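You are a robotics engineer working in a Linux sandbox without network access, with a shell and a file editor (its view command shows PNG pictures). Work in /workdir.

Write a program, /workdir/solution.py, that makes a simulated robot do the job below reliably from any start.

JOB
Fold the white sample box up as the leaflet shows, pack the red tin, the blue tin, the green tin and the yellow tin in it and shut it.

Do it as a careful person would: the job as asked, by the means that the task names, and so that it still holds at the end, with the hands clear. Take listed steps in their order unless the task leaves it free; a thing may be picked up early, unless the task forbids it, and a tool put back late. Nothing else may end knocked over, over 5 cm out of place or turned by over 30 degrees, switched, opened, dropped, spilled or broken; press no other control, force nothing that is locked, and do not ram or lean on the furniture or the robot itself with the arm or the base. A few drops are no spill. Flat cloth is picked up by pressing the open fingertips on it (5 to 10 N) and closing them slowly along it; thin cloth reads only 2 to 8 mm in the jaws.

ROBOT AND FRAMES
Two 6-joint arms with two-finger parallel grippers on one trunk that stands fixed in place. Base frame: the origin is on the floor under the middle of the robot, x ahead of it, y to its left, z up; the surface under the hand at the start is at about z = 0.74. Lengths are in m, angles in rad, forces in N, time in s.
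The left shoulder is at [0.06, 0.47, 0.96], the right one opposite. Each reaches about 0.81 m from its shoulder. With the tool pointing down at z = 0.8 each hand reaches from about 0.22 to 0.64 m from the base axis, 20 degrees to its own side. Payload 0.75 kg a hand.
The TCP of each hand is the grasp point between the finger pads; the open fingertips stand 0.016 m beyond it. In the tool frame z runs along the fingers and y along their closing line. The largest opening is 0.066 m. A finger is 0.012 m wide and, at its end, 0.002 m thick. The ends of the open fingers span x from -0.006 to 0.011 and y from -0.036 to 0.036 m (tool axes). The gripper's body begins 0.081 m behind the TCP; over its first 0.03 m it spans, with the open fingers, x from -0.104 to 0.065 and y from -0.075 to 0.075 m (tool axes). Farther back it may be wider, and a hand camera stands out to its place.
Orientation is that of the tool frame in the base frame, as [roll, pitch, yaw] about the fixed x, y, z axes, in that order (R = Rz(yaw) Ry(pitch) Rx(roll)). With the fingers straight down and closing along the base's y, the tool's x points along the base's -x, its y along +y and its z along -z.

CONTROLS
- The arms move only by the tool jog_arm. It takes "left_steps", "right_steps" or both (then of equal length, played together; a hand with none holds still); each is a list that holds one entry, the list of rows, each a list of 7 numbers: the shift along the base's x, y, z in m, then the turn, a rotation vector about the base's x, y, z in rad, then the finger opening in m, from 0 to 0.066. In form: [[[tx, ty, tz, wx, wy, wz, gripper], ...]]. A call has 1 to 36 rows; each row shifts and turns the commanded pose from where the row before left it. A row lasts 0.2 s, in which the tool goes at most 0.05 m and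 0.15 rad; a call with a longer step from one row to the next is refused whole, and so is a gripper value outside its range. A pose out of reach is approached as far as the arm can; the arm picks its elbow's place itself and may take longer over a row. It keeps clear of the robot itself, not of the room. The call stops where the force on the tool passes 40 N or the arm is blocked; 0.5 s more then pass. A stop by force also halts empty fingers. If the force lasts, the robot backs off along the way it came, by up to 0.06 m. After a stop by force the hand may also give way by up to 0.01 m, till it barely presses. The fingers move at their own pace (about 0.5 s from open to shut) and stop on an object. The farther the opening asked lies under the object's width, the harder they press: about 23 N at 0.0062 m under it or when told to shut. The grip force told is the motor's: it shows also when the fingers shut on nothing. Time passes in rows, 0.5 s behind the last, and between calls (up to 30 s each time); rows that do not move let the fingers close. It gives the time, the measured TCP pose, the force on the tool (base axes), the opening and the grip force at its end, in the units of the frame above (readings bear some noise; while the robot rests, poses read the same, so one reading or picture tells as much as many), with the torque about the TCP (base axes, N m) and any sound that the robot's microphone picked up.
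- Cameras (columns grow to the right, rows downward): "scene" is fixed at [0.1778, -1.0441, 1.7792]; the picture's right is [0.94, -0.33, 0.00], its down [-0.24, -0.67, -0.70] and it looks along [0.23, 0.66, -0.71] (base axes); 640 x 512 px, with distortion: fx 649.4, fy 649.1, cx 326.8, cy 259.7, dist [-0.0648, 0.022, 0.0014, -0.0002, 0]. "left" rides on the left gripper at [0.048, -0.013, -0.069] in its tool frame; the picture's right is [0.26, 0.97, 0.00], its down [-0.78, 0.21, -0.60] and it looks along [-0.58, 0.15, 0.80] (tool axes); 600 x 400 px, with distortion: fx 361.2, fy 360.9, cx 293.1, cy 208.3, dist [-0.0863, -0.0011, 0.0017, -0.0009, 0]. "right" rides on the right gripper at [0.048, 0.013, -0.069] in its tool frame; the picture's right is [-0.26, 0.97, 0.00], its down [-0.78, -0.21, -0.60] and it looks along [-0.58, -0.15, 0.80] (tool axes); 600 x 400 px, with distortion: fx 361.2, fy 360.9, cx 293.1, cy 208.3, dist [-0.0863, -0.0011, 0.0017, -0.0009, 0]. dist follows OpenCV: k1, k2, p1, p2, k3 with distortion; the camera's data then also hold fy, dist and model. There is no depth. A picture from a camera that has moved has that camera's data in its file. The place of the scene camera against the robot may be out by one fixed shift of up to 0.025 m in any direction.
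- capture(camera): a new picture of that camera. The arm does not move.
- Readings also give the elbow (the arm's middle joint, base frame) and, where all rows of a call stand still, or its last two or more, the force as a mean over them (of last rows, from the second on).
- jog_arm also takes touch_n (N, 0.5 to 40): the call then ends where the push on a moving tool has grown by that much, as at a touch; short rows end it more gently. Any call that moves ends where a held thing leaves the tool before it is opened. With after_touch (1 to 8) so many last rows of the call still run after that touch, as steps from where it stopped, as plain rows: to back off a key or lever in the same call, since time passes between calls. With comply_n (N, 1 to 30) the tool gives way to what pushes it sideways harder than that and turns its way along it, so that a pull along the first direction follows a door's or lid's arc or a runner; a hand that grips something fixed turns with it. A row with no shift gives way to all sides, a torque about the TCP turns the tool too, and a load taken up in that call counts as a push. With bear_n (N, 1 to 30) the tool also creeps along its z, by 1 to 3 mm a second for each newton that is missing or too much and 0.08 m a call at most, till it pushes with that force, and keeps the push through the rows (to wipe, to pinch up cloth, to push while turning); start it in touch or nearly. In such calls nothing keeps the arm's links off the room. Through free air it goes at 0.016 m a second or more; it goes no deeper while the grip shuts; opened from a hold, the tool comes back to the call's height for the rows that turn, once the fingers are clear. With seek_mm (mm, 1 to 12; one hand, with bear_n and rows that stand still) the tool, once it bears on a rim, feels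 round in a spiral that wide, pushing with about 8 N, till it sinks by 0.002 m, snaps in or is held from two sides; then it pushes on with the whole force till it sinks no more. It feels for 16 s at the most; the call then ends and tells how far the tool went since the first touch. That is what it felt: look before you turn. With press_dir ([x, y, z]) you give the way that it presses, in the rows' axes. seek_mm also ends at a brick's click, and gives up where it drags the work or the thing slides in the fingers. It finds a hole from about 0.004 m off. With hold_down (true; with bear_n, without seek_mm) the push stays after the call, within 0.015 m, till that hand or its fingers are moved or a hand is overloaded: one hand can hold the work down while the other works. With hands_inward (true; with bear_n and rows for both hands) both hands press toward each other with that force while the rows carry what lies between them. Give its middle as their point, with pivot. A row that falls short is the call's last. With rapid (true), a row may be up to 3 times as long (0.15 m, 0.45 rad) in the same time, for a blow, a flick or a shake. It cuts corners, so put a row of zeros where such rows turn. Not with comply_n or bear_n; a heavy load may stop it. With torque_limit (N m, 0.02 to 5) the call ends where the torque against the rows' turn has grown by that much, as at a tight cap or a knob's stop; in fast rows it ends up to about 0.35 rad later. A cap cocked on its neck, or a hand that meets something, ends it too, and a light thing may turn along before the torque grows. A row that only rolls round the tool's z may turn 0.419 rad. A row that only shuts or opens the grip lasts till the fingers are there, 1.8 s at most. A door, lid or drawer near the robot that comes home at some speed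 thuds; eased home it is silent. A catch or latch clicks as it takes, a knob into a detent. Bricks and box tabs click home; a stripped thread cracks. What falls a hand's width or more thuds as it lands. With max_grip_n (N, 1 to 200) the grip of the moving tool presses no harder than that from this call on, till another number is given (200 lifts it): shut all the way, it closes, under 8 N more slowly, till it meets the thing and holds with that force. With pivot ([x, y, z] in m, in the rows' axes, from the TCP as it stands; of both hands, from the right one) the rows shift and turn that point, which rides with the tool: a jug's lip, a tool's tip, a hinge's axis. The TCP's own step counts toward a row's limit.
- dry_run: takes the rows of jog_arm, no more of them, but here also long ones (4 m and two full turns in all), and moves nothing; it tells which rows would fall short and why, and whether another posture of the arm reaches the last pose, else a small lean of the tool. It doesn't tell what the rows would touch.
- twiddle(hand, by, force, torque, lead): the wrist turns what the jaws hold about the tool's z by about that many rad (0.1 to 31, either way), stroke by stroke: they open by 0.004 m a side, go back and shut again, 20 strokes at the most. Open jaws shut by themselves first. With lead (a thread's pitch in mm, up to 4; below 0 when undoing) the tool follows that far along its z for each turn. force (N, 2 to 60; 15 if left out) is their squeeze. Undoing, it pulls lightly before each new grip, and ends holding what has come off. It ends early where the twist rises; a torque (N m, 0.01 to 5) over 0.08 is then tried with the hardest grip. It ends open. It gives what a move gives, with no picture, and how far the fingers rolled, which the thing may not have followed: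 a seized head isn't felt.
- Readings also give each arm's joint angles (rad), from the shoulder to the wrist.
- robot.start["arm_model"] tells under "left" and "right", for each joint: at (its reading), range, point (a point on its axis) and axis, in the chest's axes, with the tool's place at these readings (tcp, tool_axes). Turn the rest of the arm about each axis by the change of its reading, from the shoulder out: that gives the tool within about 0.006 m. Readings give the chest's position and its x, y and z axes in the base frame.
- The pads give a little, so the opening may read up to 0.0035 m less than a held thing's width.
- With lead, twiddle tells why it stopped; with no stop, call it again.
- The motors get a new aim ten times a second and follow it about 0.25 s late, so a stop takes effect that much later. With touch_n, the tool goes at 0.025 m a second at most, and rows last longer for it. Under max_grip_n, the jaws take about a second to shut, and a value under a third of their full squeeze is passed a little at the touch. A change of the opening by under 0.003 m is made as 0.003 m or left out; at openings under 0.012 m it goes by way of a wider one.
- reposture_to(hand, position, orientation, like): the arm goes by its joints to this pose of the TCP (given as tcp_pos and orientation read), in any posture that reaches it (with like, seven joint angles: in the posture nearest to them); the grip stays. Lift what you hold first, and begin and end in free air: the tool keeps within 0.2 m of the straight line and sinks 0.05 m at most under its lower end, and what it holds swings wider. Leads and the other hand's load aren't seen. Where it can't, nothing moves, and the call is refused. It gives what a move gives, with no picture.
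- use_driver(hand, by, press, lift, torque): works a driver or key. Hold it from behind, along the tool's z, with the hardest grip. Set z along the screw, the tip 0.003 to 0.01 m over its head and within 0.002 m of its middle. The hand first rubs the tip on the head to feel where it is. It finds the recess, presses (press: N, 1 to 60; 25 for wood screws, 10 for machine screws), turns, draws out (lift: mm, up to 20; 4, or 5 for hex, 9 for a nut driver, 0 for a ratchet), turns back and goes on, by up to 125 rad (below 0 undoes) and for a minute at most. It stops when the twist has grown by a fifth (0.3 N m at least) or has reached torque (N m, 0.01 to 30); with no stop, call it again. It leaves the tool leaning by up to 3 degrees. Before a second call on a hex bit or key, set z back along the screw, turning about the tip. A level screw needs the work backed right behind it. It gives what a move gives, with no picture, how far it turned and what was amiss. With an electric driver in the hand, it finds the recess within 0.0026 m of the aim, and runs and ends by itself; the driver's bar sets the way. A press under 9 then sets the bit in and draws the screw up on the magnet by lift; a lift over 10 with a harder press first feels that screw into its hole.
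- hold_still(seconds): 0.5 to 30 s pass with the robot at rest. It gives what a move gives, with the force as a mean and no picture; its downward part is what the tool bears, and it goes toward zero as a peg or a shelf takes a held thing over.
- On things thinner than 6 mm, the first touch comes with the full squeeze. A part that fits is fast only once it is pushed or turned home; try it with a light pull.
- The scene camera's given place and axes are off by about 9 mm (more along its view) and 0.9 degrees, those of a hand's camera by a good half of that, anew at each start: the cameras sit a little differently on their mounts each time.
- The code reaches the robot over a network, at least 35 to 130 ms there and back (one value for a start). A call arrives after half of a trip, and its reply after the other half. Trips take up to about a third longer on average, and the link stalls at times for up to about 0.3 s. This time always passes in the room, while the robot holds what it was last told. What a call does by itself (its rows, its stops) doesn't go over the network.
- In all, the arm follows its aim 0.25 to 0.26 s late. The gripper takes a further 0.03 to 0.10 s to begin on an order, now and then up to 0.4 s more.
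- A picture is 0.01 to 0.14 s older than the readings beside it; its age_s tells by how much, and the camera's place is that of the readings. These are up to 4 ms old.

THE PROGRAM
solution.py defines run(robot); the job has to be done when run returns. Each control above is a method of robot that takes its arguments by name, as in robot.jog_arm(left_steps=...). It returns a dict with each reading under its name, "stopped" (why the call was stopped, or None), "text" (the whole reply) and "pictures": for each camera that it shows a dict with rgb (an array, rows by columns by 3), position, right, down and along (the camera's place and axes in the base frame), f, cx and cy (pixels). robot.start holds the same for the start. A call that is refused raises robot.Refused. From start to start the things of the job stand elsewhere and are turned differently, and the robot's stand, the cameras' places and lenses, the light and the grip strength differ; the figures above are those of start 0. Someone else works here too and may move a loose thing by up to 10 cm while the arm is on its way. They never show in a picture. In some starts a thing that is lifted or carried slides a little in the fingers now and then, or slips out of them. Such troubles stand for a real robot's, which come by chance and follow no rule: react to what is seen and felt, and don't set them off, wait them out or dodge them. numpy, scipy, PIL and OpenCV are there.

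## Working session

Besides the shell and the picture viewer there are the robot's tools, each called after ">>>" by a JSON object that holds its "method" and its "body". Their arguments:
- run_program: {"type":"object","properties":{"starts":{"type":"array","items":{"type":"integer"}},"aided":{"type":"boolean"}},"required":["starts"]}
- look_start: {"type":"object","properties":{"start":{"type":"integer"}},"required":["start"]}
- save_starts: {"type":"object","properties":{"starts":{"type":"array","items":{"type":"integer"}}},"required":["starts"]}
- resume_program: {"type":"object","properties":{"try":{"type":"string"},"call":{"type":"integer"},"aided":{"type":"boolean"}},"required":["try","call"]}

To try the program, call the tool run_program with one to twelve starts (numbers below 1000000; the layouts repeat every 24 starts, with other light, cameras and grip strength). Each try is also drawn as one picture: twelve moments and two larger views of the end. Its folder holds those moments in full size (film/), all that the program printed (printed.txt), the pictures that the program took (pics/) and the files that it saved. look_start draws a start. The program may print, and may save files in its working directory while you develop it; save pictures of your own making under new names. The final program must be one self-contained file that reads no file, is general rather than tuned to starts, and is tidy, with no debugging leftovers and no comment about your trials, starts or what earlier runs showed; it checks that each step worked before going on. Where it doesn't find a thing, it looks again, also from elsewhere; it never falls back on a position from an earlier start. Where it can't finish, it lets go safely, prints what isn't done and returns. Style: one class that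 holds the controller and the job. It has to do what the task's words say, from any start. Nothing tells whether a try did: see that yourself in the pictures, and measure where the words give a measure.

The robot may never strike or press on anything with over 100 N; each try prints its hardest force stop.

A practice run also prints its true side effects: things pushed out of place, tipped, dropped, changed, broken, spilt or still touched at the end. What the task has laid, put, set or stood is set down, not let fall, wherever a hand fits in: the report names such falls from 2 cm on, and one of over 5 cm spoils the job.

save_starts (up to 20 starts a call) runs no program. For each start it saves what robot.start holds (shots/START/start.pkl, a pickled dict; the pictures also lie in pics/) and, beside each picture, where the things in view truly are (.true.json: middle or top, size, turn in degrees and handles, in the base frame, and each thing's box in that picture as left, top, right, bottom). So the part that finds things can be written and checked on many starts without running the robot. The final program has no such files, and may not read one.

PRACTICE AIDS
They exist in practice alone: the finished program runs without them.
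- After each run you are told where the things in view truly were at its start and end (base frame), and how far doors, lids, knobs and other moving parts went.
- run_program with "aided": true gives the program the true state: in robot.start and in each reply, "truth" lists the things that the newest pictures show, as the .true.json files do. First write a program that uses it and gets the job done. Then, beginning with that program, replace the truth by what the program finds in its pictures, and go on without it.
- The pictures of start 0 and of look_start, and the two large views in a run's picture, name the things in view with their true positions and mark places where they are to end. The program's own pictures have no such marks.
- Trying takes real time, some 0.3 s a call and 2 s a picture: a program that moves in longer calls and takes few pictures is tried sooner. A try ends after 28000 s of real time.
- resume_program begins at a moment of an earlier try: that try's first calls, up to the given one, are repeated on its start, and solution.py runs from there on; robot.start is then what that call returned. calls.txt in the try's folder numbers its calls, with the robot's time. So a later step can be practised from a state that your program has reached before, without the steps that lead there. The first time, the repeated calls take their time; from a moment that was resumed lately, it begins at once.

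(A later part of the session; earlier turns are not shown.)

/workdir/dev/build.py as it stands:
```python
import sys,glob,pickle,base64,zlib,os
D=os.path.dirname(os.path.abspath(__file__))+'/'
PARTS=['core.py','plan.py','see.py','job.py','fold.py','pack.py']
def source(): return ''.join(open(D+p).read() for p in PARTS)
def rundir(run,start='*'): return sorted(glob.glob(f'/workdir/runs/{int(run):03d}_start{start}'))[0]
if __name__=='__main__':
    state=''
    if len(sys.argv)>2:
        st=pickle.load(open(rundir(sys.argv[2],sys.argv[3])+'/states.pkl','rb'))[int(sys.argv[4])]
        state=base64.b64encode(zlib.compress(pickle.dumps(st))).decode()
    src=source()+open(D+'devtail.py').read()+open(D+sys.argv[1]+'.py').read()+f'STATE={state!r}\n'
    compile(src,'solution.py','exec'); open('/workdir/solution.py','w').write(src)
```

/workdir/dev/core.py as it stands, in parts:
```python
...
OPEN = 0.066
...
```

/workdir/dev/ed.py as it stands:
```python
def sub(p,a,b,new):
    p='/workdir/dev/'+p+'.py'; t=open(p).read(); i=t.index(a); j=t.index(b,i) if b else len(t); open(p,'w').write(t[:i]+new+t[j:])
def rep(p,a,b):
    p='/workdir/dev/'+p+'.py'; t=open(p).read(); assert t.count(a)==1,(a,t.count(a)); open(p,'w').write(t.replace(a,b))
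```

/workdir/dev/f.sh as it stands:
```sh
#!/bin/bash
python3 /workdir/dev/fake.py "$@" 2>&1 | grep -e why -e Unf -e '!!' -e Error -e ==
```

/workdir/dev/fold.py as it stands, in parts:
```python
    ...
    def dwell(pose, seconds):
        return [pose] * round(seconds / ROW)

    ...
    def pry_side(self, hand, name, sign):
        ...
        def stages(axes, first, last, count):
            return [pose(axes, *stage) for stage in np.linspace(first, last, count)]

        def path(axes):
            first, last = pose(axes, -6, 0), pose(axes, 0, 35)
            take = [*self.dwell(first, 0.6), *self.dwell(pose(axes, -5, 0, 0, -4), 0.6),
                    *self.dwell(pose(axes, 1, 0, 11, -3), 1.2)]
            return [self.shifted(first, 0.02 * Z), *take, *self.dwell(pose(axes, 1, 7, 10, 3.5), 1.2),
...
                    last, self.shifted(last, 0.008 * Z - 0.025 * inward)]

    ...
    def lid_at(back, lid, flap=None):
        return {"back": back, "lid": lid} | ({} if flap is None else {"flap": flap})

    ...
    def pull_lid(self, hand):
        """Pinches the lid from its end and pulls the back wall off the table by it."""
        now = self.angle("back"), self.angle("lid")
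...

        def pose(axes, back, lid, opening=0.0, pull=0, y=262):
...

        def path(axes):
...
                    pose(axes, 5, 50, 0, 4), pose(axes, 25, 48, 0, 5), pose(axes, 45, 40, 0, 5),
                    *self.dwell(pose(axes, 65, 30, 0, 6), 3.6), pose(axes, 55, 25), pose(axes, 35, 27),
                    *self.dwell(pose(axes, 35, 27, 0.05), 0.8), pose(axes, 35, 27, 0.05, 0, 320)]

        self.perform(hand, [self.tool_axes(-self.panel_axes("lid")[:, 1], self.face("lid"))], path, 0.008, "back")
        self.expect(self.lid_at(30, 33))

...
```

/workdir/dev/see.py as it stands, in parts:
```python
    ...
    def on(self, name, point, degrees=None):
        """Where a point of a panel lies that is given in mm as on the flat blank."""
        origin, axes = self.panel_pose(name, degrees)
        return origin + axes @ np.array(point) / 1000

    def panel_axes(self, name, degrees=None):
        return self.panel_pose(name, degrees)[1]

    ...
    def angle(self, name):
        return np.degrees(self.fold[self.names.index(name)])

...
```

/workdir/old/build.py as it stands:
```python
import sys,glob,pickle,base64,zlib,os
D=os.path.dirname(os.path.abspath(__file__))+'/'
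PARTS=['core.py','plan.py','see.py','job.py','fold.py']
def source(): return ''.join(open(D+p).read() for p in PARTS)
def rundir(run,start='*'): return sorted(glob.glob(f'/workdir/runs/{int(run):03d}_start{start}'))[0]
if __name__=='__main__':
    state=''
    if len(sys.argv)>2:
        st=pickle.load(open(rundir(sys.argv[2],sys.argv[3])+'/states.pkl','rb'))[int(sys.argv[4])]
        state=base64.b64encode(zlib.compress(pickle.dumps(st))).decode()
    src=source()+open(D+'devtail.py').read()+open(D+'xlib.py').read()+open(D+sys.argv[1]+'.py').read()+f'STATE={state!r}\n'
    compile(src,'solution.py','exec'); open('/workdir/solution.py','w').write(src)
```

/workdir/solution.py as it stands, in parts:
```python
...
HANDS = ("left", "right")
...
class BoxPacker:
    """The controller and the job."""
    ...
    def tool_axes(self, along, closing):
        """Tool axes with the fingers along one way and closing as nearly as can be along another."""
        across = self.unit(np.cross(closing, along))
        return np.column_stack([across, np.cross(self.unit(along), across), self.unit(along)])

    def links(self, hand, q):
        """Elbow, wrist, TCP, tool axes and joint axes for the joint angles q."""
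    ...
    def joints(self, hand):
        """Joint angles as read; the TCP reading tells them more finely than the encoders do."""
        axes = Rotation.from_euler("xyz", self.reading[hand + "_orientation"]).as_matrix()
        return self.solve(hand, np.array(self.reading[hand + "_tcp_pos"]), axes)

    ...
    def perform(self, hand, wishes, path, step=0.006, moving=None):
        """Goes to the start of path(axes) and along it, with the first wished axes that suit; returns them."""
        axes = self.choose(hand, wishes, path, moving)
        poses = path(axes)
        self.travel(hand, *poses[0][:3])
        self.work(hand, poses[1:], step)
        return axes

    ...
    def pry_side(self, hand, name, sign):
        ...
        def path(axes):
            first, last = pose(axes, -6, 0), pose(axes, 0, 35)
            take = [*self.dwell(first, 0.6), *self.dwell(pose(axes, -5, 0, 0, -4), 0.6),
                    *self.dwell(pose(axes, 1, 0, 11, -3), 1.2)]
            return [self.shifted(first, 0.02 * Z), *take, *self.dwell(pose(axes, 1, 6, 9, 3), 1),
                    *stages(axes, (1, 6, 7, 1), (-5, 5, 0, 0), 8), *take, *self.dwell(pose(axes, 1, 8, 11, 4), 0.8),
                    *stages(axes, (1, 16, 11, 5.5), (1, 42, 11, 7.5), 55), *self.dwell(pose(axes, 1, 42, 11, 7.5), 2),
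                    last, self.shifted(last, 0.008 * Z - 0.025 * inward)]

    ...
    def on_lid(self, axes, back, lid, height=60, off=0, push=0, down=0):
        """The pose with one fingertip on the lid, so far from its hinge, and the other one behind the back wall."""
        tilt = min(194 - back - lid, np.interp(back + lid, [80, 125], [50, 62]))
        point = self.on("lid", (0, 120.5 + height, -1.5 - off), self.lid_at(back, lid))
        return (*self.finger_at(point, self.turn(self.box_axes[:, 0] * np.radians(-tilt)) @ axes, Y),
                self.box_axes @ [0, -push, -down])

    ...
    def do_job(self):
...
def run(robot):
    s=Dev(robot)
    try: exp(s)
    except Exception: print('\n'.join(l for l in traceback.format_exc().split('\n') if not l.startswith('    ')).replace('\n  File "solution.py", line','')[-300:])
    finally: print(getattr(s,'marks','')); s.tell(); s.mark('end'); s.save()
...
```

```bash
cd /workdir && python3 - <<'E'
import sys; sys.path.insert(0,'dev')
from ed import *
rep('fold','''*take, *self.dwell(pose(axes, 1, 6, 9, 3), 1),
                    *stages(axes, (1, 6, 7, 1), (-5, 5, 0, 0), 8), *take, *self.dwell(pose(axes, 1, 8, 11, 4), 0.8),
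                    *stages(axes, (1, 16, 11, 5.5), (1, 42, 11, 7.5), 55), *self.dwell(pose(axes, 1, 42, 11, 7.5), 2),
''','''*take, *self.dwell(pose(axes, 1, 7, 10, 3.5), 1.2),
                    *stages(axes, (1, 6, 8, 1), (-5, 5, 0, 0), 8), *take, *self.dwell(pose(axes, 1, 8, 11, 4), 0.8),
                    *stages(axes, (1, 16, 11, 5.5), (1, 46, 11, 8), 60), *self.dwell(pose(axes, 1, 46, 11, 8), 2),
''')
rep('fold','''        now = self.angle("back"), self.angle("lid")

        def pose(axes, back, lid, opening=0.0, pull=0, y=262):
            angles = self.lid_at(back, lid)
            lid_axes = self.panel_axes("lid", angles)
            return (self.on("lid", (0, y, 0), angles), lid_axes @ self.panel_axes("lid").T @ axes, opening,
                    pull * lid_axes[:, 1])

        def path(axes):
            return [pose(axes, *now, OPEN, 0, 320), pose(axes, *now, OPEN), *self.dwell(pose(axes, *now), 0.8),
                    *self.dwell(pose(axes, 5, 85), 3.6 * (now[1] < 28)),
''','''        now = self.angle("back"), self.angle("lid")
        raised = now[0], max(now[1], 40 - now[0])

        def pose(axes, back, lid, opening=0.0, pull=0, y=262):
            lid_axes = self.panel_axes("lid", self.lid_at(back, max(lid, 40 - back)))
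            return (self.on("lid", (0, y, 0), self.lid_at(back, lid)), lid_axes @ self.panel_axes("lid").T @ axes,
                    opening, pull * lid_axes[:, 1])

        def path(axes):
            return [pose(axes, *now, OPEN, 0, 320), pose(axes, *now, OPEN), pose(axes, *raised, OPEN),
                    *self.dwell(pose(axes, *raised), 0.8), *self.dwell(pose(axes, 5, 85), 3.6 * (now[1] < 28)),
''')
E
cat dev/job.py dev/pack.py
```

```text
    # ------------------------------------------------------------------ getting ready

    def viewpoint(self, hand, target, axes, distance):
        """Place of the fingertips at which the camera has a target in the free part of its picture."""
        ray = self.turn(CAMERA_TURN[hand]) @ self.unit([0, -0.18, 1])
        return target - axes @ (CAMERA_PLACE[hand] - TIP + distance * ray)

    def point_camera(self, hand, target, azimuth, slant, distance):
        """Has a camera look at a target toward an azimuth, slanting from straight down (degrees)."""
        to_tool = self.tool_axes(self.turn(CAMERA_TURN[hand]) @ [0, -0.1, 1], Y).T

        def path(sight):
            axes = sight @ to_tool
            return [(target - distance * sight[:, 2] - axes @ (CAMERA_PLACE[hand] - TIP), axes, OPEN)]

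        wishes = [self.pointing(azimuth, slant, roll) for roll in (0, 20, -20, 40, -40, 65, -65, 90)]
        self.travel(hand, *path(self.choose(hand, wishes, path, None, 0.03))[0])

    def sights(self, hand, panels):
        """Targets (mm from the box's middle), azimuths, slants and distances from which a hand sees some panels."""
        lid, side = self.angle("back") + self.angle("lid"), SIDE[hand]
        if hand == "left" and ("lid" in panels or lid > 15):
            target = (0, np.interp(lid, [100, 170], [110, 20]), 70)
            ways = (-10, 30, 0.34), (-90, 5, 0.35), (-45, 35, 0.36), (-25, 20, 0.39)
        else:
            x, y, _ = self.in_box(self.card_points()[self.card_panel == self.names.index(panels[0])].mean(0))
            target = (0.6 * x, np.clip(0.5 * y + 35 * side, -55, 55), 20)
            ways = (-90 * side, 28, 0.27), (-55 * side, 30, 0.28), (-110 * side, 38, 0.27), (-60 * side, 15, 0.38)
        return [(target, *way) for way in ways]

    def look(self, hand, panels=("floor",), sights=None):
        """Fits the box to what a hand's camera shows of it; what was touched is looked at from two places."""
        views = []
        for target, azimuth, slant, distance in sights or self.sights(hand, panels):
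            with contextlib.suppress(Hemmed):
                self.point_camera(hand, self.at(*target), azimuth + np.degrees(self.box_yaw()), slant, distance)
                views = [*views[-1:], self.snap(hand)]
                if len(views) > bool(self.touched) and self.recognise(views):
                    self.touched = ()
                    return
        raise Unfinished("the box was not recognised")

    def watch(self):
        """Looks at the box with the left hand, from where that is out of the right one's way."""
        ways = (-25, 30, 0.4), (-45, 25, 0.42), (-10, 35, 0.38), (-35, 35, 0.44)
        self.look("left", sights=[((0, 0, 20), *way) for way in ways])

    def look_for_blank(self):
        """Returns a view from high up in which the flat blank was found."""
        box = self.box_place, self.box_axes
        for hand, target in (("left", (0.46, 0.06)), ("right", (0.42, 0.0)), ("left", (0.36, 0.2)),
                             ("right", (0.4, -0.15)), ("left", (0.55, 0.1))):
            self.park(OTHER[hand])
            axes = self.pointing(-50 * SIDE[hand], 0)
            self.travel(hand, self.viewpoint(hand, np.array([*target, TABLE]), axes, 0.38), axes, OPEN)
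            view = self.snap(hand)
            if self.sight_blank(view, 180):
                return view
            self.box_place, self.box_axes = box
        raise Unfinished("the flat box was not found")

    def survey_poses(self, hand, count, seed):
        """Poses, as unlike one another as can be, from which the camera sees much of the blank."""
        random = np.random.default_rng(seed)
        card, poses = self.card_points(), []
        for _ in range(4000):
            azimuth, tilt, roll, distance = random.uniform([-90, -5, -180, 0.2], [90, 45, 180, 0.29])
            axes = self.pointing(azimuth - 50 * SIDE[hand], tilt, roll)
            place = self.viewpoint(hand, self.at(0, random.uniform(-50, 110), 0), axes, distance)
            q = self.joints_for(hand, place, axes)
            if (self.joint_room(q) > 0.12 and place[2] > 0.83 and self.camera(hand, q)[1][2] @ [0, -0.18, 1] < -0.7
                    and self.free_gap(hand, q, OPEN, card) > 0.05):
                poses.append((place, axes, q))
            if len(poses) == 120:
                break
        chosen = poses[:1]
        while 0 < len(chosen) < count:
            chosen.append(max(poses, key=lambda a: min(np.linalg.norm((a[2] - b[2]) * [3, 2, 1, 1, 1, 0.5])
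                                                       for b in chosen)))
        return sorted(chosen, key=lambda pose: pose[2][5])

    def survey(self, count):
        """Finds the blank and, from so many views of it by each camera, where the hands truly are."""
        for attempt in range(3):
            views = [self.look_for_blank()]
            for hand in HANDS:
                self.park(OTHER[hand])
                for place, axes, _ in self.survey_poses(hand, count + attempt, attempt):
                    self.travel(hand, place, axes)
                    views.append(self.snap(hand))
            if self.calibrate(views):
                return
        raise Unfinished("the arms could not be calibrated on the flat box")

    def get_ready(self):
        for hand in HANDS:
            self.take_over(hand)
        self.clear()
        self.survey(6)

    def lay_out(self):
        """Finds the tins, and from them the leaflet beyond and a working place for the box beside them."""
        for colour in TINS:
            if colour not in self.tins:
                self.find_tin(colour)
        x, y = np.transpose(list(self.tins.values()))
        self.leaflet_foot = max(x.max(), np.median(x) + 0.117) + 0.075
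        self.bench = np.array([BENCH[0], np.clip(y[np.argsort(np.abs(x - BENCH[0]))[:2]].max() + 0.24, BENCH[1], 0.03)])

    def bring_blank(self):
        """Brings the blank to its working place, where it lies flat on the bare table, and calibrates on it anew."""
        self.place_box("left", 0.009)
        self.free_blank()
        self.survey(9)

    # ------------------------------------------------------------------ the tins

    def sight_tins(self, view):
        """For each colour, how round the patch is that looks most like that tin, and where it lies."""
        hue, saturation, value = cv2.split(cv2.cvtColor(cv2.GaussianBlur(view["rgb"], (0, 0), 1), cv2.COLOR_RGB2HSV))
        lens = np.array([[view["f"], 0, view["cx"]], [0, view["fy"], view["cy"]], [0, 0, 1]])
        eye, axes = view["pose"]
        seen = dict.fromkeys(TINS, (0.0, None))
        for colour, (middle, reach, vivid, _) in TINS.items():
            mask = (np.abs((2.0 * hue - middle + 180) % 360 - 180) < reach) & (saturation > 255 * vivid) & (value > 45)
            mask = cv2.morphologyEx(np.uint8(mask), cv2.MORPH_OPEN, np.ones((5, 5)))
            for outline in cv2.findContours(mask, cv2.RETR_LIST, cv2.CHAIN_APPROX_NONE)[0]:
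                flat = cv2.undistortPoints(np.float32(outline), lens, np.array(view["dist"], float))[:, 0]
                rays = np.c_[flat, np.ones(len(flat))] @ axes.T
                rim = np.float32(eye[:2] + rays[:, :2] * (TIN_LID - eye[2]) / np.minimum(rays[:, 2:], -0.01)) * 1000
                centre, radius = cv2.minEnclosingCircle(rim)
                fill = cv2.contourArea(rim) / (np.pi * max(radius, 22) ** 2)
                if radius < 32 and fill > seen[colour][0]:
                    seen[colour] = fill, np.array(centre) / 1000
        self.tins |= {colour: place for colour, (fill, place) in seen.items() if fill > ROUND}
        return seen

    def find_tin(self, colour):
        """Looks for a tin where it was last seen, then over the rest of the table and at what shows in part."""
        places = [self.tins[colour]] if colour in self.tins else []
        for place in places + [(0.4, -0.24), (0.56, -0.24), (0.3, -0.26), (0.47, -0.14), (0.32, -0.1), (0.4, 0.0),
                               (0.55, -0.05), (0.35, -0.36), (0.52, -0.36)]:
            for _ in range(2):
                bearing = np.degrees(np.arctan2(*(place - SHOULDER["right"][:2])[::-1]))
                self.point_camera("right", np.array([*place, TIN_LID]), bearing, 10, 0.27)
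                fill, place = self.sight_tins(self.snap("right"))[colour]
                if fill > ROUND:
                    return
                if fill < IN_PART or np.linalg.norm(place - SHOULDER["right"][:2]) > 0.66:
                    break
        raise Unfinished(f"the {colour} tin was not found")

    def pick_tin(self, colour, goal):
        """Grips a tin after a last look from close by; returns the tool axes for setting it down, or None."""
        place = np.array([*self.tins[colour], TIN_GRIP])

        def squared(axes):
            return self.turn(Z * (self.box_yaw() + np.pi / 2 - np.arctan2(axes[1, 2], axes[0, 2]))) @ axes

        def path(axes):
            return [(self.viewpoint("right", place, axes, 0.155), axes, OPEN), (place, axes, OPEN),
                    (goal + 0.05 * Z, squared(axes), OPEN), (goal, squared(axes), OPEN)]

        near_box = np.all(np.abs(self.in_box(place)[:2]) < 135)
        wishes = self.around(90, 15, (0, 10)) if near_box else self.reaching("right", place, 20)
        axes = self.choose("right", wishes, path)
        self.travel("right", *path(axes)[0])
        fill, seen = self.sight_tins(self.snap("right"))[colour]
        if fill < IN_PART or np.linalg.norm(seen - place[:2]) > 0.015:
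            return None
        place[:2] = self.tins[colour]
        self.move("right", (place + 0.03 * Z, axes), *self.dwell((place, axes), 0.6),
                  *self.dwell((place, axes, 0.036), 1), step=0.008)
        if self.has_tin():
            return squared(axes)
        self.move("right", *self.dwell((place, axes, OPEN), 0.8), (place + 0.05 * Z, axes), step=0.01)
        return None

    def has_tin(self):
        return self.grip["right"] < 0.04 and 0.042 < self.reading["right_grip_width"] < 0.051

    def put_tin(self, colour, axes):
        """Carries the held tin low over the front wall and sets it down on the floor of the box."""
        x, y = TINS[colour][3]
        place, held = self.tip("right", self.goal["right"])
        self.carrying = True
        self.move("right", (place + 0.024 * Z, held), step=0.008)
        self.watch()
        if self.in_place(0.035):
            self.move("right", (place * [1, 1, 0] + CARRY * Z, held),
                      (self.at(x, y - 10, 0) * [1, 1, 0] + CARRY * Z, axes), (self.at(x, y, 32), axes), step=0.012)
            place, held = self.at(x, y, 6), axes
        self.move("right", *self.dwell((place, held), 0.6))
        self.tins[colour] = place[:2]
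        self.let_tin_go()

    def let_tin_go(self):
        self.carrying = False
        place, axes = self.tip("right", self.goal["right"])
        self.move("right", *self.dwell((place, axes, 0.057, 0 * Z), 1), (place + 0.06 * Z, axes), step=0.01)

    def set_tin_down(self):
        """Lowers a tin that is held until it rests on something, and lets it go there."""
        if self.carrying and self.has_tin():
            place, axes = self.tip("right")
            with contextlib.suppress(Stopped):
                self.move("right", (place * [1, 1, 0] + (TABLE + 0.006) * Z, axes))
            self.let_tin_go()

    def pack_tin(self, colour):
        x, y = TINS[colour][3]
        for _ in range(7):
            try:
                self.find_tin(colour)
                self.watch()
                if not self.in_place(0.03):
                    self.place_box("right")
                    continue
                if np.linalg.norm(self.tins[colour] - self.at(x, y, 0)[:2]) < 0.009:
                    return
                axes = self.pick_tin(colour, self.at(x, y, 6))
                if axes is not None:
                    self.put_tin(colour, axes)
            except Stopped:
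                self.tins[colour] = self.tip("right")[0][:2]
                self.set_tin_down() if self.carrying and self.has_tin() else self.let_tin_go()
        raise Unfinished(f"the {colour} tin is not in its place in the box")

    # ------------------------------------------------------------------ shutting the lid

    def on_lid(self, axes, back, lid, height=60, off=0, push=0, down=0):
        """The pose with one fingertip on the lid, so far from its hinge, and the other one behind the back wall."""
        tilt = min(194 - back - lid, np.interp(back + lid, [80, 125], [50, 62]))
        point = self.on("lid", (0, 120.5 + height, -1.5 - off), self.lid_at(back, lid))
        return (*self.finger_at(point, self.turn(self.box_axes[:, 0] * np.radians(-tilt)) @ axes, Y),
                self.box_axes @ [0, -push, -down])

    def brace_front(self):
        """Puts the shut fingers against the front wall, so that the box cannot slide away."""
        self.perform("right", self.around(90, 35, (0, 10)),
                     lambda axes: [(self.at(0, y, z), axes, 0) for y, z in ((-102, 60), (-102, 24), (-87, 24))], 0.008)

    def lower_lid(self):
        """Brings the lid down until its flap is just over the front wall; returns the hand's axes for on_lid."""
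        back, lid = self.angle("back"), self.angle("lid")

        def path(axes):
            stages = [(back, 100 - back, 55), (back, 120 - back, 55), (60, 68, 55, 0, 2), (75, 62, 56, 0, 2),
                      (88, 60, 58, 0, 2), (90, 68, 60, 0, 2), (90, 77, 60, 0, 1)]
            return [self.on_lid(axes, back, lid, 130, 35), self.on_lid(axes, back, max(lid, 85 - back), 120),
                    *(self.on_lid(axes, *stage) for stage in stages if stage[0] + stage[1] > min(back + lid, 160))]

        axes = self.perform("left", self.around(0, 0, (0, 10)), path, 0.006, "back")
        self.expect(self.lid_at(90, 75))
        return axes

    def tuck_flap(self, lid_axes):
        """Shoves the flap's edge in over the front wall with the right hand, and lets the pressed lid slip it inside."""
        axes, inward = self.tip("right", self.goal["right"])[1], self.box_axes[:, 1]

        def poses(*stages):
            return [(self.at(0, y, z), axes, 0, push * inward) for y, z, push in stages]

        self.move("right", *poses((-100, 26, 0), (-100, 51, 0), (-85, 51, 0), (-76, 51, 2), (-69, 50, 3)),
                  step=0.004, rest=2)
        self.move("left", self.on_lid(lid_axes, 90, 80, 60, 0, 2, 3), self.on_lid(lid_axes, 90, 83, 60, 0, 2, 5), rest=3)
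        self.move("right", *poses((-72, 49, 0), (-76, 49, 0), (-84, 50, 0)), step=0.002)
        self.move("right", *poses((-98, 50, 0), (-98, 26, 0), (-87, 24, 0)))
        self.expect(self.lid_at(90, 85, 93))

    def press_lid(self, axes):
        self.move("left", self.on_lid(axes, 90, 87, 60, 0, 4, 4), *self.dwell(self.on_lid(axes, 90, 90, 60, 0, 4, 10), 6))
        shut = self.on_lid(axes, 90, 90)
        self.move("left", shut, self.shifted(shut, 0.012 * Z + 0.004 * Y), self.shifted(shut, 0.05 * Z + 0.004 * Y))
        self.expect(self.lid_at(87, 93, 86))

    def shut_lid(self):
        for attempt in range(4):
            try:
                self.park("right")
                self.look("left")
                if self.angle("back") + self.angle("lid") > 176 and self.angle("back") > 80:
                    return
                if attempt < 3:
                    if not self.in_place(0.02):
                        self.place_box("left")
                    self.touched = ("back", "lid")
                    self.brace_front()
                    axes = self.lower_lid()
                    self.tuck_flap(axes)
                    self.press_lid(axes)
                    self.move("right", (self.at(0, -105, 26),), (self.at(0, -115, 70),), step=0.01)
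            except Stopped:
                self.back_off("right")
        raise Unfinished("the lid is not shut")

    # ------------------------------------------------------------------ the job

    def steps(self):
        yield self.get_ready
        yield self.lay_out
        yield self.bring_blank
        for step, which in itertools.product((self.lift_side, self.fold_side), ("right", "left")):
            yield functools.partial(step, which)
        for end in ("back", "front"):
            for which in ("right", "left"):
                yield functools.partial(self.fold_ear, end, which)
        yield self.fold_front
        self.bench = np.array(BENCH)
        yield self.fold_back
        for which in ("right", "left"):
            yield functools.partial(self.fold_wing, which)
        yield self.fold_flap
        yield self.clear
        for colour in TINS:
            yield functools.partial(self.pack_tin, colour)
        yield self.shut_lid
        yield self.clear

    def let_go(self):
        """Sets down what is held, and takes both hands clear as far as they can be."""
        for move in (self.set_tin_down, functools.partial(self.back_off, "right"), self.clear):
            with contextlib.suppress(Unfinished, self.robot.Refused):
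                move()

    def do(self, step):
        """Does a step; if it fails, once more from the beginning with the hands clear."""
        try:
            step()
        except (Unfinished, self.robot.Refused):
            self.let_go()
            step()

    def do_job(self):
        try:
            for step in self.steps():
                self.do(step)
            print("The box is folded, packed and shut.")
        except (Unfinished, self.robot.Refused) as trouble:
            self.let_go()
            print(f"The box is not packed and shut: {trouble}.")
```

```bash
cd /workdir && cat > dev/final.py <<'E'
import sys,re,ast; sys.path.insert(0,'/workdir/dev')
import build
src=build.source().rstrip('\n')+'\n\n\ndef run(robot):\n    BoxPacker(robot).do_job()\n'
compile(src,'solution.py','exec'); open('/workdir/solution.py','w').write(src)
for i,l in enumerate(src.split('\n'),1):
    if len(l)>120: print(i,len(l),l)
tree=ast.parse(src)
names=[n.name for n in ast.walk(tree) if isinstance(n,ast.FunctionDef)]+[t.id for n in tree.body if isinstance(n,ast.Assign) for t in ast.walk(n.targets[0]) if isinstance(t,ast.Name)]
print('unused:',[n for n in set(names) if len(re.findall(r'\b'+n+r'\b',src))<2 and n not in('run','__init__')],len(src.split('\n')),'lines')
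E
python3 dev/final.py; cat dev/fake.py
```

```text
63 125 LOCKED = {"front": 89, "rim": 82, "inner": 97} | {f"{name} {which}": 90 for name in ("side", "front ear") for which in HANDS}
622 123         forearm = np.linspace(*self.links(other, self.joints(other))[:2], 7)[:, None] + 0.06 * np.r_[[X, Y, Z, -X, -Y, -Z]]
1365 121         self.perform(hand, [self.tool_axes(lean * away - Z, self.box_axes[:, 0]) for lean in (0, 0.05, 0.1, 0.15)], path)
1800 121         """Shoves the flap's edge in over the front wall with the right hand, and lets the pressed lid slip it inside."""
1808 121         self.move("left", self.on_lid(lid_axes, 90, 80, 60, 0, 2, 3), self.on_lid(lid_axes, 90, 83, 60, 0, 2, 5), rest=3)
1814 122         self.move("left", self.on_lid(axes, 90, 87, 60, 0, 4, 4), *self.dwell(self.on_lid(axes, 90, 90, 60, 0, 4, 10), 6))
unused: [] 1888 lines
"""dry test of an experiment with an ideal robot (no pictures)"""
import sys,pickle,numpy as np
from scipy.spatial.transform import Rotation as Ro
G={}; exec(compile(open('/workdir/solution.py').read(),'/workdir/solution.py','exec'),G)
class Fake:
    class Refused(Exception): pass
    def __init__(s): s.start={} if G['STATE'] else pickle.load(open('/workdir/shots/%s/start.pkl'%(sys.argv[1:] or ['7'])[0],'rb')); s.t=0
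    def reply(s):
        r={'stopped':None,'text':'','time_s':s.t}; s.d.clicks=2
        for h in G['HANDS']:
            _,_,p,A,_=s.d.links(h,s.d.goal[h]); r[h+'_tcp_pos']=p; r[h+'_orientation']=Ro.from_matrix(A).as_euler('xyz'); r[h+'_grip_width']=s.d.grip[h]; r[h+'_joint angles']=[0]*7
            r[h+'_mean force']=r[h+'_wrist_torque']=r[h+'_wrist_force']=[0,0,0]
            if s.d.joint_room(s.d.goal[h])<0: print('   !! joint room',h,s.d.goal[h])
            g=s.d.room_gap(s.d.hand_points(s.d.tip(h,s.d.goal[h]),0)[1])
            if g<0.003: print('   !! room',h,round(g,4),s.d.n,G['rd'](s.d.inbox(s.d.tip(h,s.d.goal[h])[0])))
        gap=s.d.arm_gap(s.d.goal,s.d.grip)
        if gap<0.004: print('   !! arm gap',round(gap,3),s.d.n)
        return r
    def jog_arm(s,**k): s.t+=0.6+0.2*len((k.get('left_steps') or k.get('right_steps'))[0]); return s.reply()
    def reposture_to(s,**k): return s.reply()
    def dry_run(s,**k): return {'text':''}
    def hold_still(s,**k): return s.reply()
    def capture(s,camera): return {'stopped':None,'pictures':PICS}
PICS=pickle.load(open('/workdir/shots/7/start.pkl','rb'))['pictures']
f=Fake(); d=G['Dev'](f); f.d=d
if not G['STATE']:
    import json,glob
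    K=(sys.argv[1:] or ['7'])[0]
    B=[t for fn in glob.glob(f'/workdir/shots/{K}/pics/*.true.json') for t in (lambda j:j if isinstance(j,list) else j.get('things',j))(json.load(open(fn))) if t['name']=='white sample box'][0]
    def sight(v):
        if d.box_place[0]==0: d.box_place=np.r_[B['centre'][:2],.7415]; d.box_axes=d.turn([0,0,np.radians(B['yaw'])])
        return True
    def cloth(s,views):
        y={'2':60,'5':-80,'11':70,'15':40,'16':180,'20':100,'22':60}.get(K)
        s.cl=getattr(s,'cl',0)+1
        if y is None or s.cl>1: return np.zeros((0,3)),np.zeros(0)
        return np.array([s.at(x,y,3) for x in(120,125,130,152)]),np.array([-.01,-.005,0,.022])
    G['Dev'].find_cloth=cloth
    G['Dev'].sight_blank=lambda s,v,t:sight(v); G['Dev'].calibrate=lambda s,v:[1]
G['Dev'].recognise=lambda *a,**k:True
TY=float((sys.argv[2:] or [-.24])[0]); TX=float((sys.argv[3:] or [.4])[0])
def st(s,v):
    for i,c in enumerate(G['TINS']): s.tins.setdefault(c,np.array([TX+.078*i,TY]))
    return {c:(1,p) for c,p in s.tins.items()}
G['Dev'].sight_tins=st; G['Dev'].has_tin=lambda s:True
if G['STATE'] and d.tr and getattr(d,'cheat',True): d.use_truth()
G['Dev'].use_truth=lambda *a,**k:None
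try: G['exp'](d)
finally: print('==',getattr(d,'marks',''),d.n,round(f.t))
```

```bash
cd /workdir && python3 - <<'E'
import sys; sys.path.insert(0,'dev')
from ed import *
rep('core','''LOCKED = {"front": 89, "rim": 82, "inner": 97} | {f"{name} {which}": 90 for name in ("side", "front ear") for which in HANDS}''','''LOCKED = ({"front": 89, "rim": 82, "inner": 97}
          | {f"{name} {which}": 90 for name in ("side", "front ear") for which in HANDS})''')
rep('see','''        forearm = np.linspace(*self.links(other, self.joints(other))[:2], 7)[:, None] + 0.06 * np.r_[[X, Y, Z, -X, -Y, -Z]]''','''        forearm = (np.linspace(*self.links(other, self.joints(other))[:2], 7)[:, None]
                   + 0.06 * np.array([X, Y, Z, -X, -Y, -Z]))''')
rep('fold','''        self.perform(hand, [self.tool_axes(lean * away - Z, self.box_axes[:, 0]) for lean in (0, 0.05, 0.1, 0.15)], path)''','''        wishes = [self.tool_axes(lean * away - Z, self.box_axes[:, 0]) for lean in (0, 0.05, 0.1, 0.15)]
        self.perform(hand, wishes, path)''')
rep('pack','Shoves the flap\'s edge in over the front wall with the right hand, and lets the pressed lid slip it inside.','Shoves the flap\'s edge in over the front wall, and lets the pressed lid slip it inside.')
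rep('pack','''self.on_lid(lid_axes, 90, 83, 60, 0, 2, 5), rest=3)''','''self.on_lid(lid_axes, 90, 83, 60, 0, 2, 5),
                  rest=3)''')
rep('pack','''0, 4, 4), *self.dwell(self.on_lid(axes, 90, 90, 60, 0, 4, 10), 6))''','''0, 4, 4),
                  *self.dwell(self.on_lid(axes, 90, 90, 60, 0, 4, 10), 6))''')
E
python3 dev/build.py xa && time dev/f.sh 7 && python3 dev/final.py && cp solution.py old/tidy1.py && tail -25 solution.py
```

```text
==  0@0 1@31 2@33 3@92 4@110 5@121 6@145 7@162 8@181 9@191 10@210 11@220 12@257 13@292 14@310 15@327 16@337 17@340 18@358 19@375 20@393 21@411 22@435 436 1290
unused: [] 1893 lines
        """Sets down what is held, and takes both hands clear as far as they can be."""
        for move in (self.set_tin_down, functools.partial(self.back_off, "right"), self.clear):
            with contextlib.suppress(Unfinished, self.robot.Refused):
                move()

    def do(self, step):
        """Does a step; if it fails, once more from the beginning with the hands clear."""
        try:
            step()
        except (Unfinished, self.robot.Refused):
            self.let_go()
            step()

    def do_job(self):
        try:
            for step in self.steps():
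                self.do(step)
            print("The box is folded, packed and shut.")
        except (Unfinished, self.robot.Refused) as trouble:
            self.let_go()
            print(f"The box is not packed and shut: {trouble}.")


def run(robot):
    BoxPacker(robot).do_job()
real	0m27.167s
user	0m27.050s
sys	0m0.185s
```

>>> {"method": "run_program", "body": {"starts": [72,79,82,84,85,86,87,88,90,91,94,95]}}

```text
start 72: the program ran to its end; ended at 1561 s after 440 calls; force stops 0; side effects: none; picture: runs/071_start72/film.png
truly, at the start (base frame, m): white sample box middle [0.427, 0.019, 0.741], turned 24.0 degrees; red tin middle [0.343, -0.239, 0.754], turned -101.0 degrees; white sample box inside top [0.426, 0.021, 0.743], turned 24.0 degrees; blue tin middle [0.421, -0.238, 0.754], turned -92.0 degrees; green tin middle [0.499, -0.237, 0.754], turned -83.0 degrees; yellow tin middle [0.577, -0.236, 0.754], turned -74.0 degrees; white sample box left back ear middle [0.285, 0.065, 0.741], turned to 0.0 degrees (shut 90.0, open 0.0); white sample box left side middle [0.326, -0.027, 0.741], turned to 0.0 degrees (shut 90.0, open 0.0); white sample box left lid wing middle [0.252, 0.159, 0.741], turned to 0.0 degrees (shut 90.0, open 0.0); white sample box back wall middle [0.385, 0.111, 0.741], turned to -0.0 degrees (shut 90.0, open 0.0); tin carrier middle [0.46, -0.237, 0.743], turned -89.0 degrees; white sample box left front ear middle [0.368, -0.12, 0.741], turned to 0.0 degrees (shut 90.0, open 0.0); white sample box lid middle [0.346, 0.199, 0.741], turned to -0.0 degrees (shut 90.0, open 0.0); white sample box inner wall middle [0.487, -0.115, 0.741], turned to -0.0 degrees (shut 90.0, open 0.0); white sample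 box wall top middle [0.478, -0.094, 0.741], turned to -0.0 degrees (shut 90.0, open 0.0); white sample box front wall middle [0.469, -0.073, 0.741], turned to -0.0 degrees (shut 90.0, open 0.0)
truly, at the end (base frame, m): white sample box inside top [0.404, 0.002, 0.743], turned 3.0 degrees; green cloth middle [0.51, -0.464, 0.758], its own corners [[0.488, -0.356, 0.741], [0.493, -0.473, 0.745], [0.501, -0.629, 0.741], [0.6, -0.396, 0.741]], 38% lying open; folded blue t-shirt middle [0.537, 0.472, 0.769], turned -89.0 degrees; tin carrier middle [0.46, -0.237, 0.743], turned -89.0 degrees; folded blue t-shirt middle [0.542, 0.477, 0.749], turned -91.0 degrees; white sample box wall top middle [0.408, -0.078, 0.781], turned to 80.7 degrees (shut 90.0, open 0.0); white sample box back wall middle [0.4, 0.083, 0.761], turned to 86.9 degrees (shut 90.0, open 0.0); white sample box front wall middle [0.408, -0.082, 0.761], turned to 89.3 degrees (shut 90.0, open 0.0); white sample box inner wall middle [0.407, -0.075, 0.762], turned to 98.1 degrees (shut 90.0, open 0.0); white sample box lid flap middle [0.407, -0.07, 0.761], turned to 84.7 degrees (shut 90.0, open 0.0)
truly, parts that move: white sample box left back ear turns from 90 (shut) to 0 (open) degrees: 0 at the start, -40.2 to 142.5 on the way, 89.3 at the end; white sample box left side turns from 90 (shut) to 0 (open) degrees: 0 at the start, 0 to 149.7 on the way, 90 at the end; white sample box left lid wing turns from 90 (shut) to 0 (open) degrees: 0 at the start, 0 to 172 on the way, 94.4 at the end; white sample box back wall turns from 90 (shut) to 0 (open) degrees: -0 at the start, -0 to 90.7 on the way, 86.9 at the end; white sample box left front ear turns from 90 (shut) to 0 (open) degrees: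 0 at the start, -40.2 to 141.7 on the way, 89.5 at the end; white sample box lid turns from 90 (shut) to 0 (open) degrees: -0 at the start, -0 to 94.7 on the way, 94.7 at the end; white sample box inner wall turns from 90 (shut) to 0 (open) degrees: -0 at the start, -0 to 109.1 on the way, 98.1 at the end; white sample box wall top turns from 90 (shut) to 0 (open) degrees: -0 at the start, -0 to 97.5 on the way, 80.7 at the end
The box is folded, packed and shut.

start 79: the program ran to its end; ended at 1806 s after 499 calls; force stops 2, the hardest at 40 N; side effects: none; picture: runs/071_start79/film.png
truly, at the start (base frame, m): white sample box middle [0.433, 0.073, 0.741], turned 1.0 degrees; red tin middle [0.402, -0.24, 0.754], turned -100.0 degrees; white sample box inside top [0.433, 0.074, 0.743], turned 1.0 degrees; blue tin middle [0.48, -0.237, 0.754], turned -91.0 degrees; green tin middle [0.557, -0.234, 0.754], turned -82.0 degrees; yellow tin middle [0.635, -0.23, 0.754], turned -73.0 degrees; white sample box left front ear middle [0.324, -0.032, 0.741], turned to -0.0 degrees (shut 90.0, open 0.0); white sample box left side middle [0.321, 0.07, 0.741], turned to 0.0 degrees (shut 90.0, open 0.0); white sample box front wall middle [0.435, -0.029, 0.741], turned to -0.0 degrees (shut 90.0, open 0.0); white sample box wall top middle [0.436, -0.051, 0.741], turned to -0.0 degrees (shut 90.0, open 0.0); white sample box inner wall middle [0.436, -0.074, 0.741], turned to -0.0 degrees (shut 90.0, open 0.0); white sample box left back ear middle [0.319, 0.171, 0.741], turned to 0.0 degrees (shut 90.0, open 0.0); white sample box back wall middle [0.43, 0.174, 0.741], turned to -0.0 degrees (shut 90.0, open 0.0); white sample box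 right front ear middle [0.546, -0.027, 0.741], turned to -0.0 degrees (shut 90.0, open 0.0); white sample box right side middle [0.544, 0.075, 0.741], turned to 0.0 degrees (shut 90.0, open 0.0); green cloth middle [0.51, -0.414, 0.758], its own corners [[0.488, -0.306, 0.741], [0.493, -0.423, 0.745], [0.501, -0.579, 0.741], [0.6, -0.345, 0.741]], 38% lying open
truly, at the end (base frame, m): white sample box middle [0.393, -0.003, 0.741], turned -1.0 degrees; red tin middle [0.353, 0.033, 0.751], turned -46.0 degrees; white sample box inside top [0.393, -0.001, 0.743], turned -1.0 degrees; blue tin middle [0.439, 0.029, 0.751], turned -32.0 degrees; green tin middle [0.347, -0.027, 0.751], turned -18.0 degrees; yellow tin middle [0.431, -0.025, 0.751], turned -10.0 degrees; white sample box lid flap middle [0.399, 0.233, 0.862], turned to 65.3 degrees (shut 90.0, open 0.0); white sample box left lid wing middle [0.311, 0.172, 0.813], turned to 92.4 degrees (shut 90.0, open 0.0); white sample box lid middle [0.398, 0.176, 0.8], turned to 21.5 degrees (shut 90.0, open 0.0); green cloth middle [0.51, -0.414, 0.758], its own corners [[0.488, -0.306, 0.741], [0.493, -0.423, 0.745], [0.501, -0.579, 0.741], [0.6, -0.345, 0.741]], 38% lying open; white sample box right lid wing middle [0.483, 0.167, 0.813], turned to 98.4 degrees (shut 90.0, open 0.0); folded blue t-shirt middle [0.536, 0.523, 0.769], turned -89.0 degrees; tin carrier middle [0.519, -0.235, 0.743], turned -88.0 degrees; folded blue t-shirt middle [0.542, 0.527, 0.749], turned -91.0 degrees; white sample box wall top middle [0.391, -0.081, 0.781], turned to 80.7 degrees (shut 90.0, open 0.0); white sample box left back ear middle [0.326, 0.079, 0.761], turned to 84.2 degrees (shut 90.0, open 0.0)
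truly, parts that move: white sample box left front ear turns from 90 (shut) to 0 (open) degrees: -0 at the start, -40.8 to 141.3 on the way, 89.5 at the end; white sample box left side turns from 90 (shut) to 0 (open) degrees: 0 at the start, 0 to 148.9 on the way, 90.1 at the end; white sample box front wall turns from 90 (shut) to 0 (open) degrees: -0 at the start, -0 to 90.2 on the way, 89.3 at the end; white sample box wall top turns from 90 (shut) to 0 (open) degrees: -0 at the start, -0 to 97.6 on the way, 80.7 at the end; white sample box inner wall turns from 90 (shut) to 0 (open) degrees: -0 at the start, -0.6 to 108.9 on the way, 98.1 at the end; white sample box left back ear turns from 90 (shut) to 0 (open) degrees: 0 at the start, -40.8 to 141.4 on the way, 84.2 at the end; white sample box back wall turns from 90 (shut) to 0 (open) degrees: -0 at the start, -0.6 to 62.4 on the way, 16.6 at the end; white sample box right front ear turns from 90 (shut) to 0 (open) degrees: -0 at the start, -34.4 to 146.5 on the way, 89.5 at the end
The box is not packed and shut: the left hand has no room for its work.

start 82: the program ran to its end; ended at 1582 s after 453 calls; force stops 1, the hardest at 40 N; side effects: none; picture: runs/071_start82/film.png
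truly, at the start (base frame, m): white sample box middle [0.436, -0.008, 0.741], turned 18.0 degrees; red tin middle [0.339, -0.298, 0.754], turned -96.0 degrees; white sample box inside top [0.436, -0.007, 0.743], turned 18.0 degrees; blue tin middle [0.417, -0.29, 0.754], turned -87.0 degrees; green tin middle [0.494, -0.281, 0.754], turned -78.0 degrees; yellow tin middle [0.572, -0.272, 0.754], turned -69.0 degrees; white sample box left side middle [0.33, -0.042, 0.741], turned to 0.0 degrees (shut 90.0, open 0.0); white sample box left back ear middle [0.3, 0.054, 0.741], turned to 0.0 degrees (shut 90.0, open 0.0); white sample box back wall middle [0.406, 0.088, 0.741], turned to -0.0 degrees (shut 90.0, open 0.0); white sample box left front ear middle [0.362, -0.14, 0.741], turned to -0.0 degrees (shut 90.0, open 0.0); white sample box left lid wing middle [0.279, 0.151, 0.741], turned to 0.0 degrees (shut 90.0, open 0.0); white sample box front wall middle [0.467, -0.105, 0.741], turned to -0.0 degrees (shut 90.0, open 0.0); white sample box lid middle [0.377, 0.18, 0.741], turned to -0.0 degrees (shut 90.0, open 0.0); white sample box wall top middle [0.474, -0.127, 0.741], turned to -0.0 degrees (shut 90.0, open 0.0); white sample box inner wall middle [0.481, -0.148, 0.741], turned to -0.0 degrees (shut 90.0, open 0.0); white sample box right side middle [0.542, 0.025, 0.741], turned to 0.0 degrees (shut 90.0, open 0.0)
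truly, at the end (base frame, m): white sample box inside top [0.408, -0.002, 0.743], turned 3.0 degrees; folded blue t-shirt middle [0.486, 0.473, 0.769], turned -89.0 degrees; green cloth middle [0.46, -0.464, 0.758], its own corners [[0.438, -0.356, 0.741], [0.443, -0.473, 0.745], [0.451, -0.629, 0.741], [0.55, -0.395, 0.741]], 38% lying open; folded blue t-shirt middle [0.492, 0.477, 0.749], turned -91.0 degrees; tin carrier middle [0.455, -0.285, 0.743], turned -84.0 degrees; white sample box wall top middle [0.412, -0.082, 0.781], turned to 80.3 degrees (shut 90.0, open 0.0); white sample box back wall middle [0.404, 0.079, 0.761], turned to 87.0 degrees (shut 90.0, open 0.0); white sample box front wall middle [0.412, -0.085, 0.761], turned to 89.3 degrees (shut 90.0, open 0.0); white sample box inner wall middle [0.411, -0.078, 0.763], turned to 98.5 degrees (shut 90.0, open 0.0); white sample box lid flap middle [0.411, -0.073, 0.759], turned to 84.0 degrees (shut 90.0, open 0.0)
truly, parts that move: white sample box left side turns from 90 (shut) to 0 (open) degrees: 0 at the start, 0 to 150.6 on the way, 90 at the end; white sample box left back ear turns from 90 (shut) to 0 (open) degrees: 0 at the start, -42.4 to 142.3 on the way, 89.3 at the end; white sample box back wall turns from 90 (shut) to 0 (open) degrees: -0 at the start, -0 to 90.7 on the way, 87 at the end; white sample box left front ear turns from 90 (shut) to 0 (open) degrees: -0 at the start, -42.5 to 141.7 on the way, 89.5 at the end; white sample box left lid wing turns from 90 (shut) to 0 (open) degrees: 0 at the start, 0 to 172 on the way, 93.1 at the end; white sample box front wall turns from 90 (shut) to 0 (open) degrees: -0 at the start, -0 to 90.4 on the way, 89.3 at the end; white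 sample box lid turns from 90 (shut) to 0 (open) degrees: -0 at the start, -0 to 95.4 on the way, 95.4 at the end; white sample box wall top turns from 90 (shut) to 0 (open) degrees: -0 at the start, -0 to 97.4 on the way, 80.3 at the end
The box is folded, packed and shut.

start 84: the program ran to its end; ended at 1751 s after 469 calls; force stops 0; side effects: none; picture: runs/071_start84/film.png
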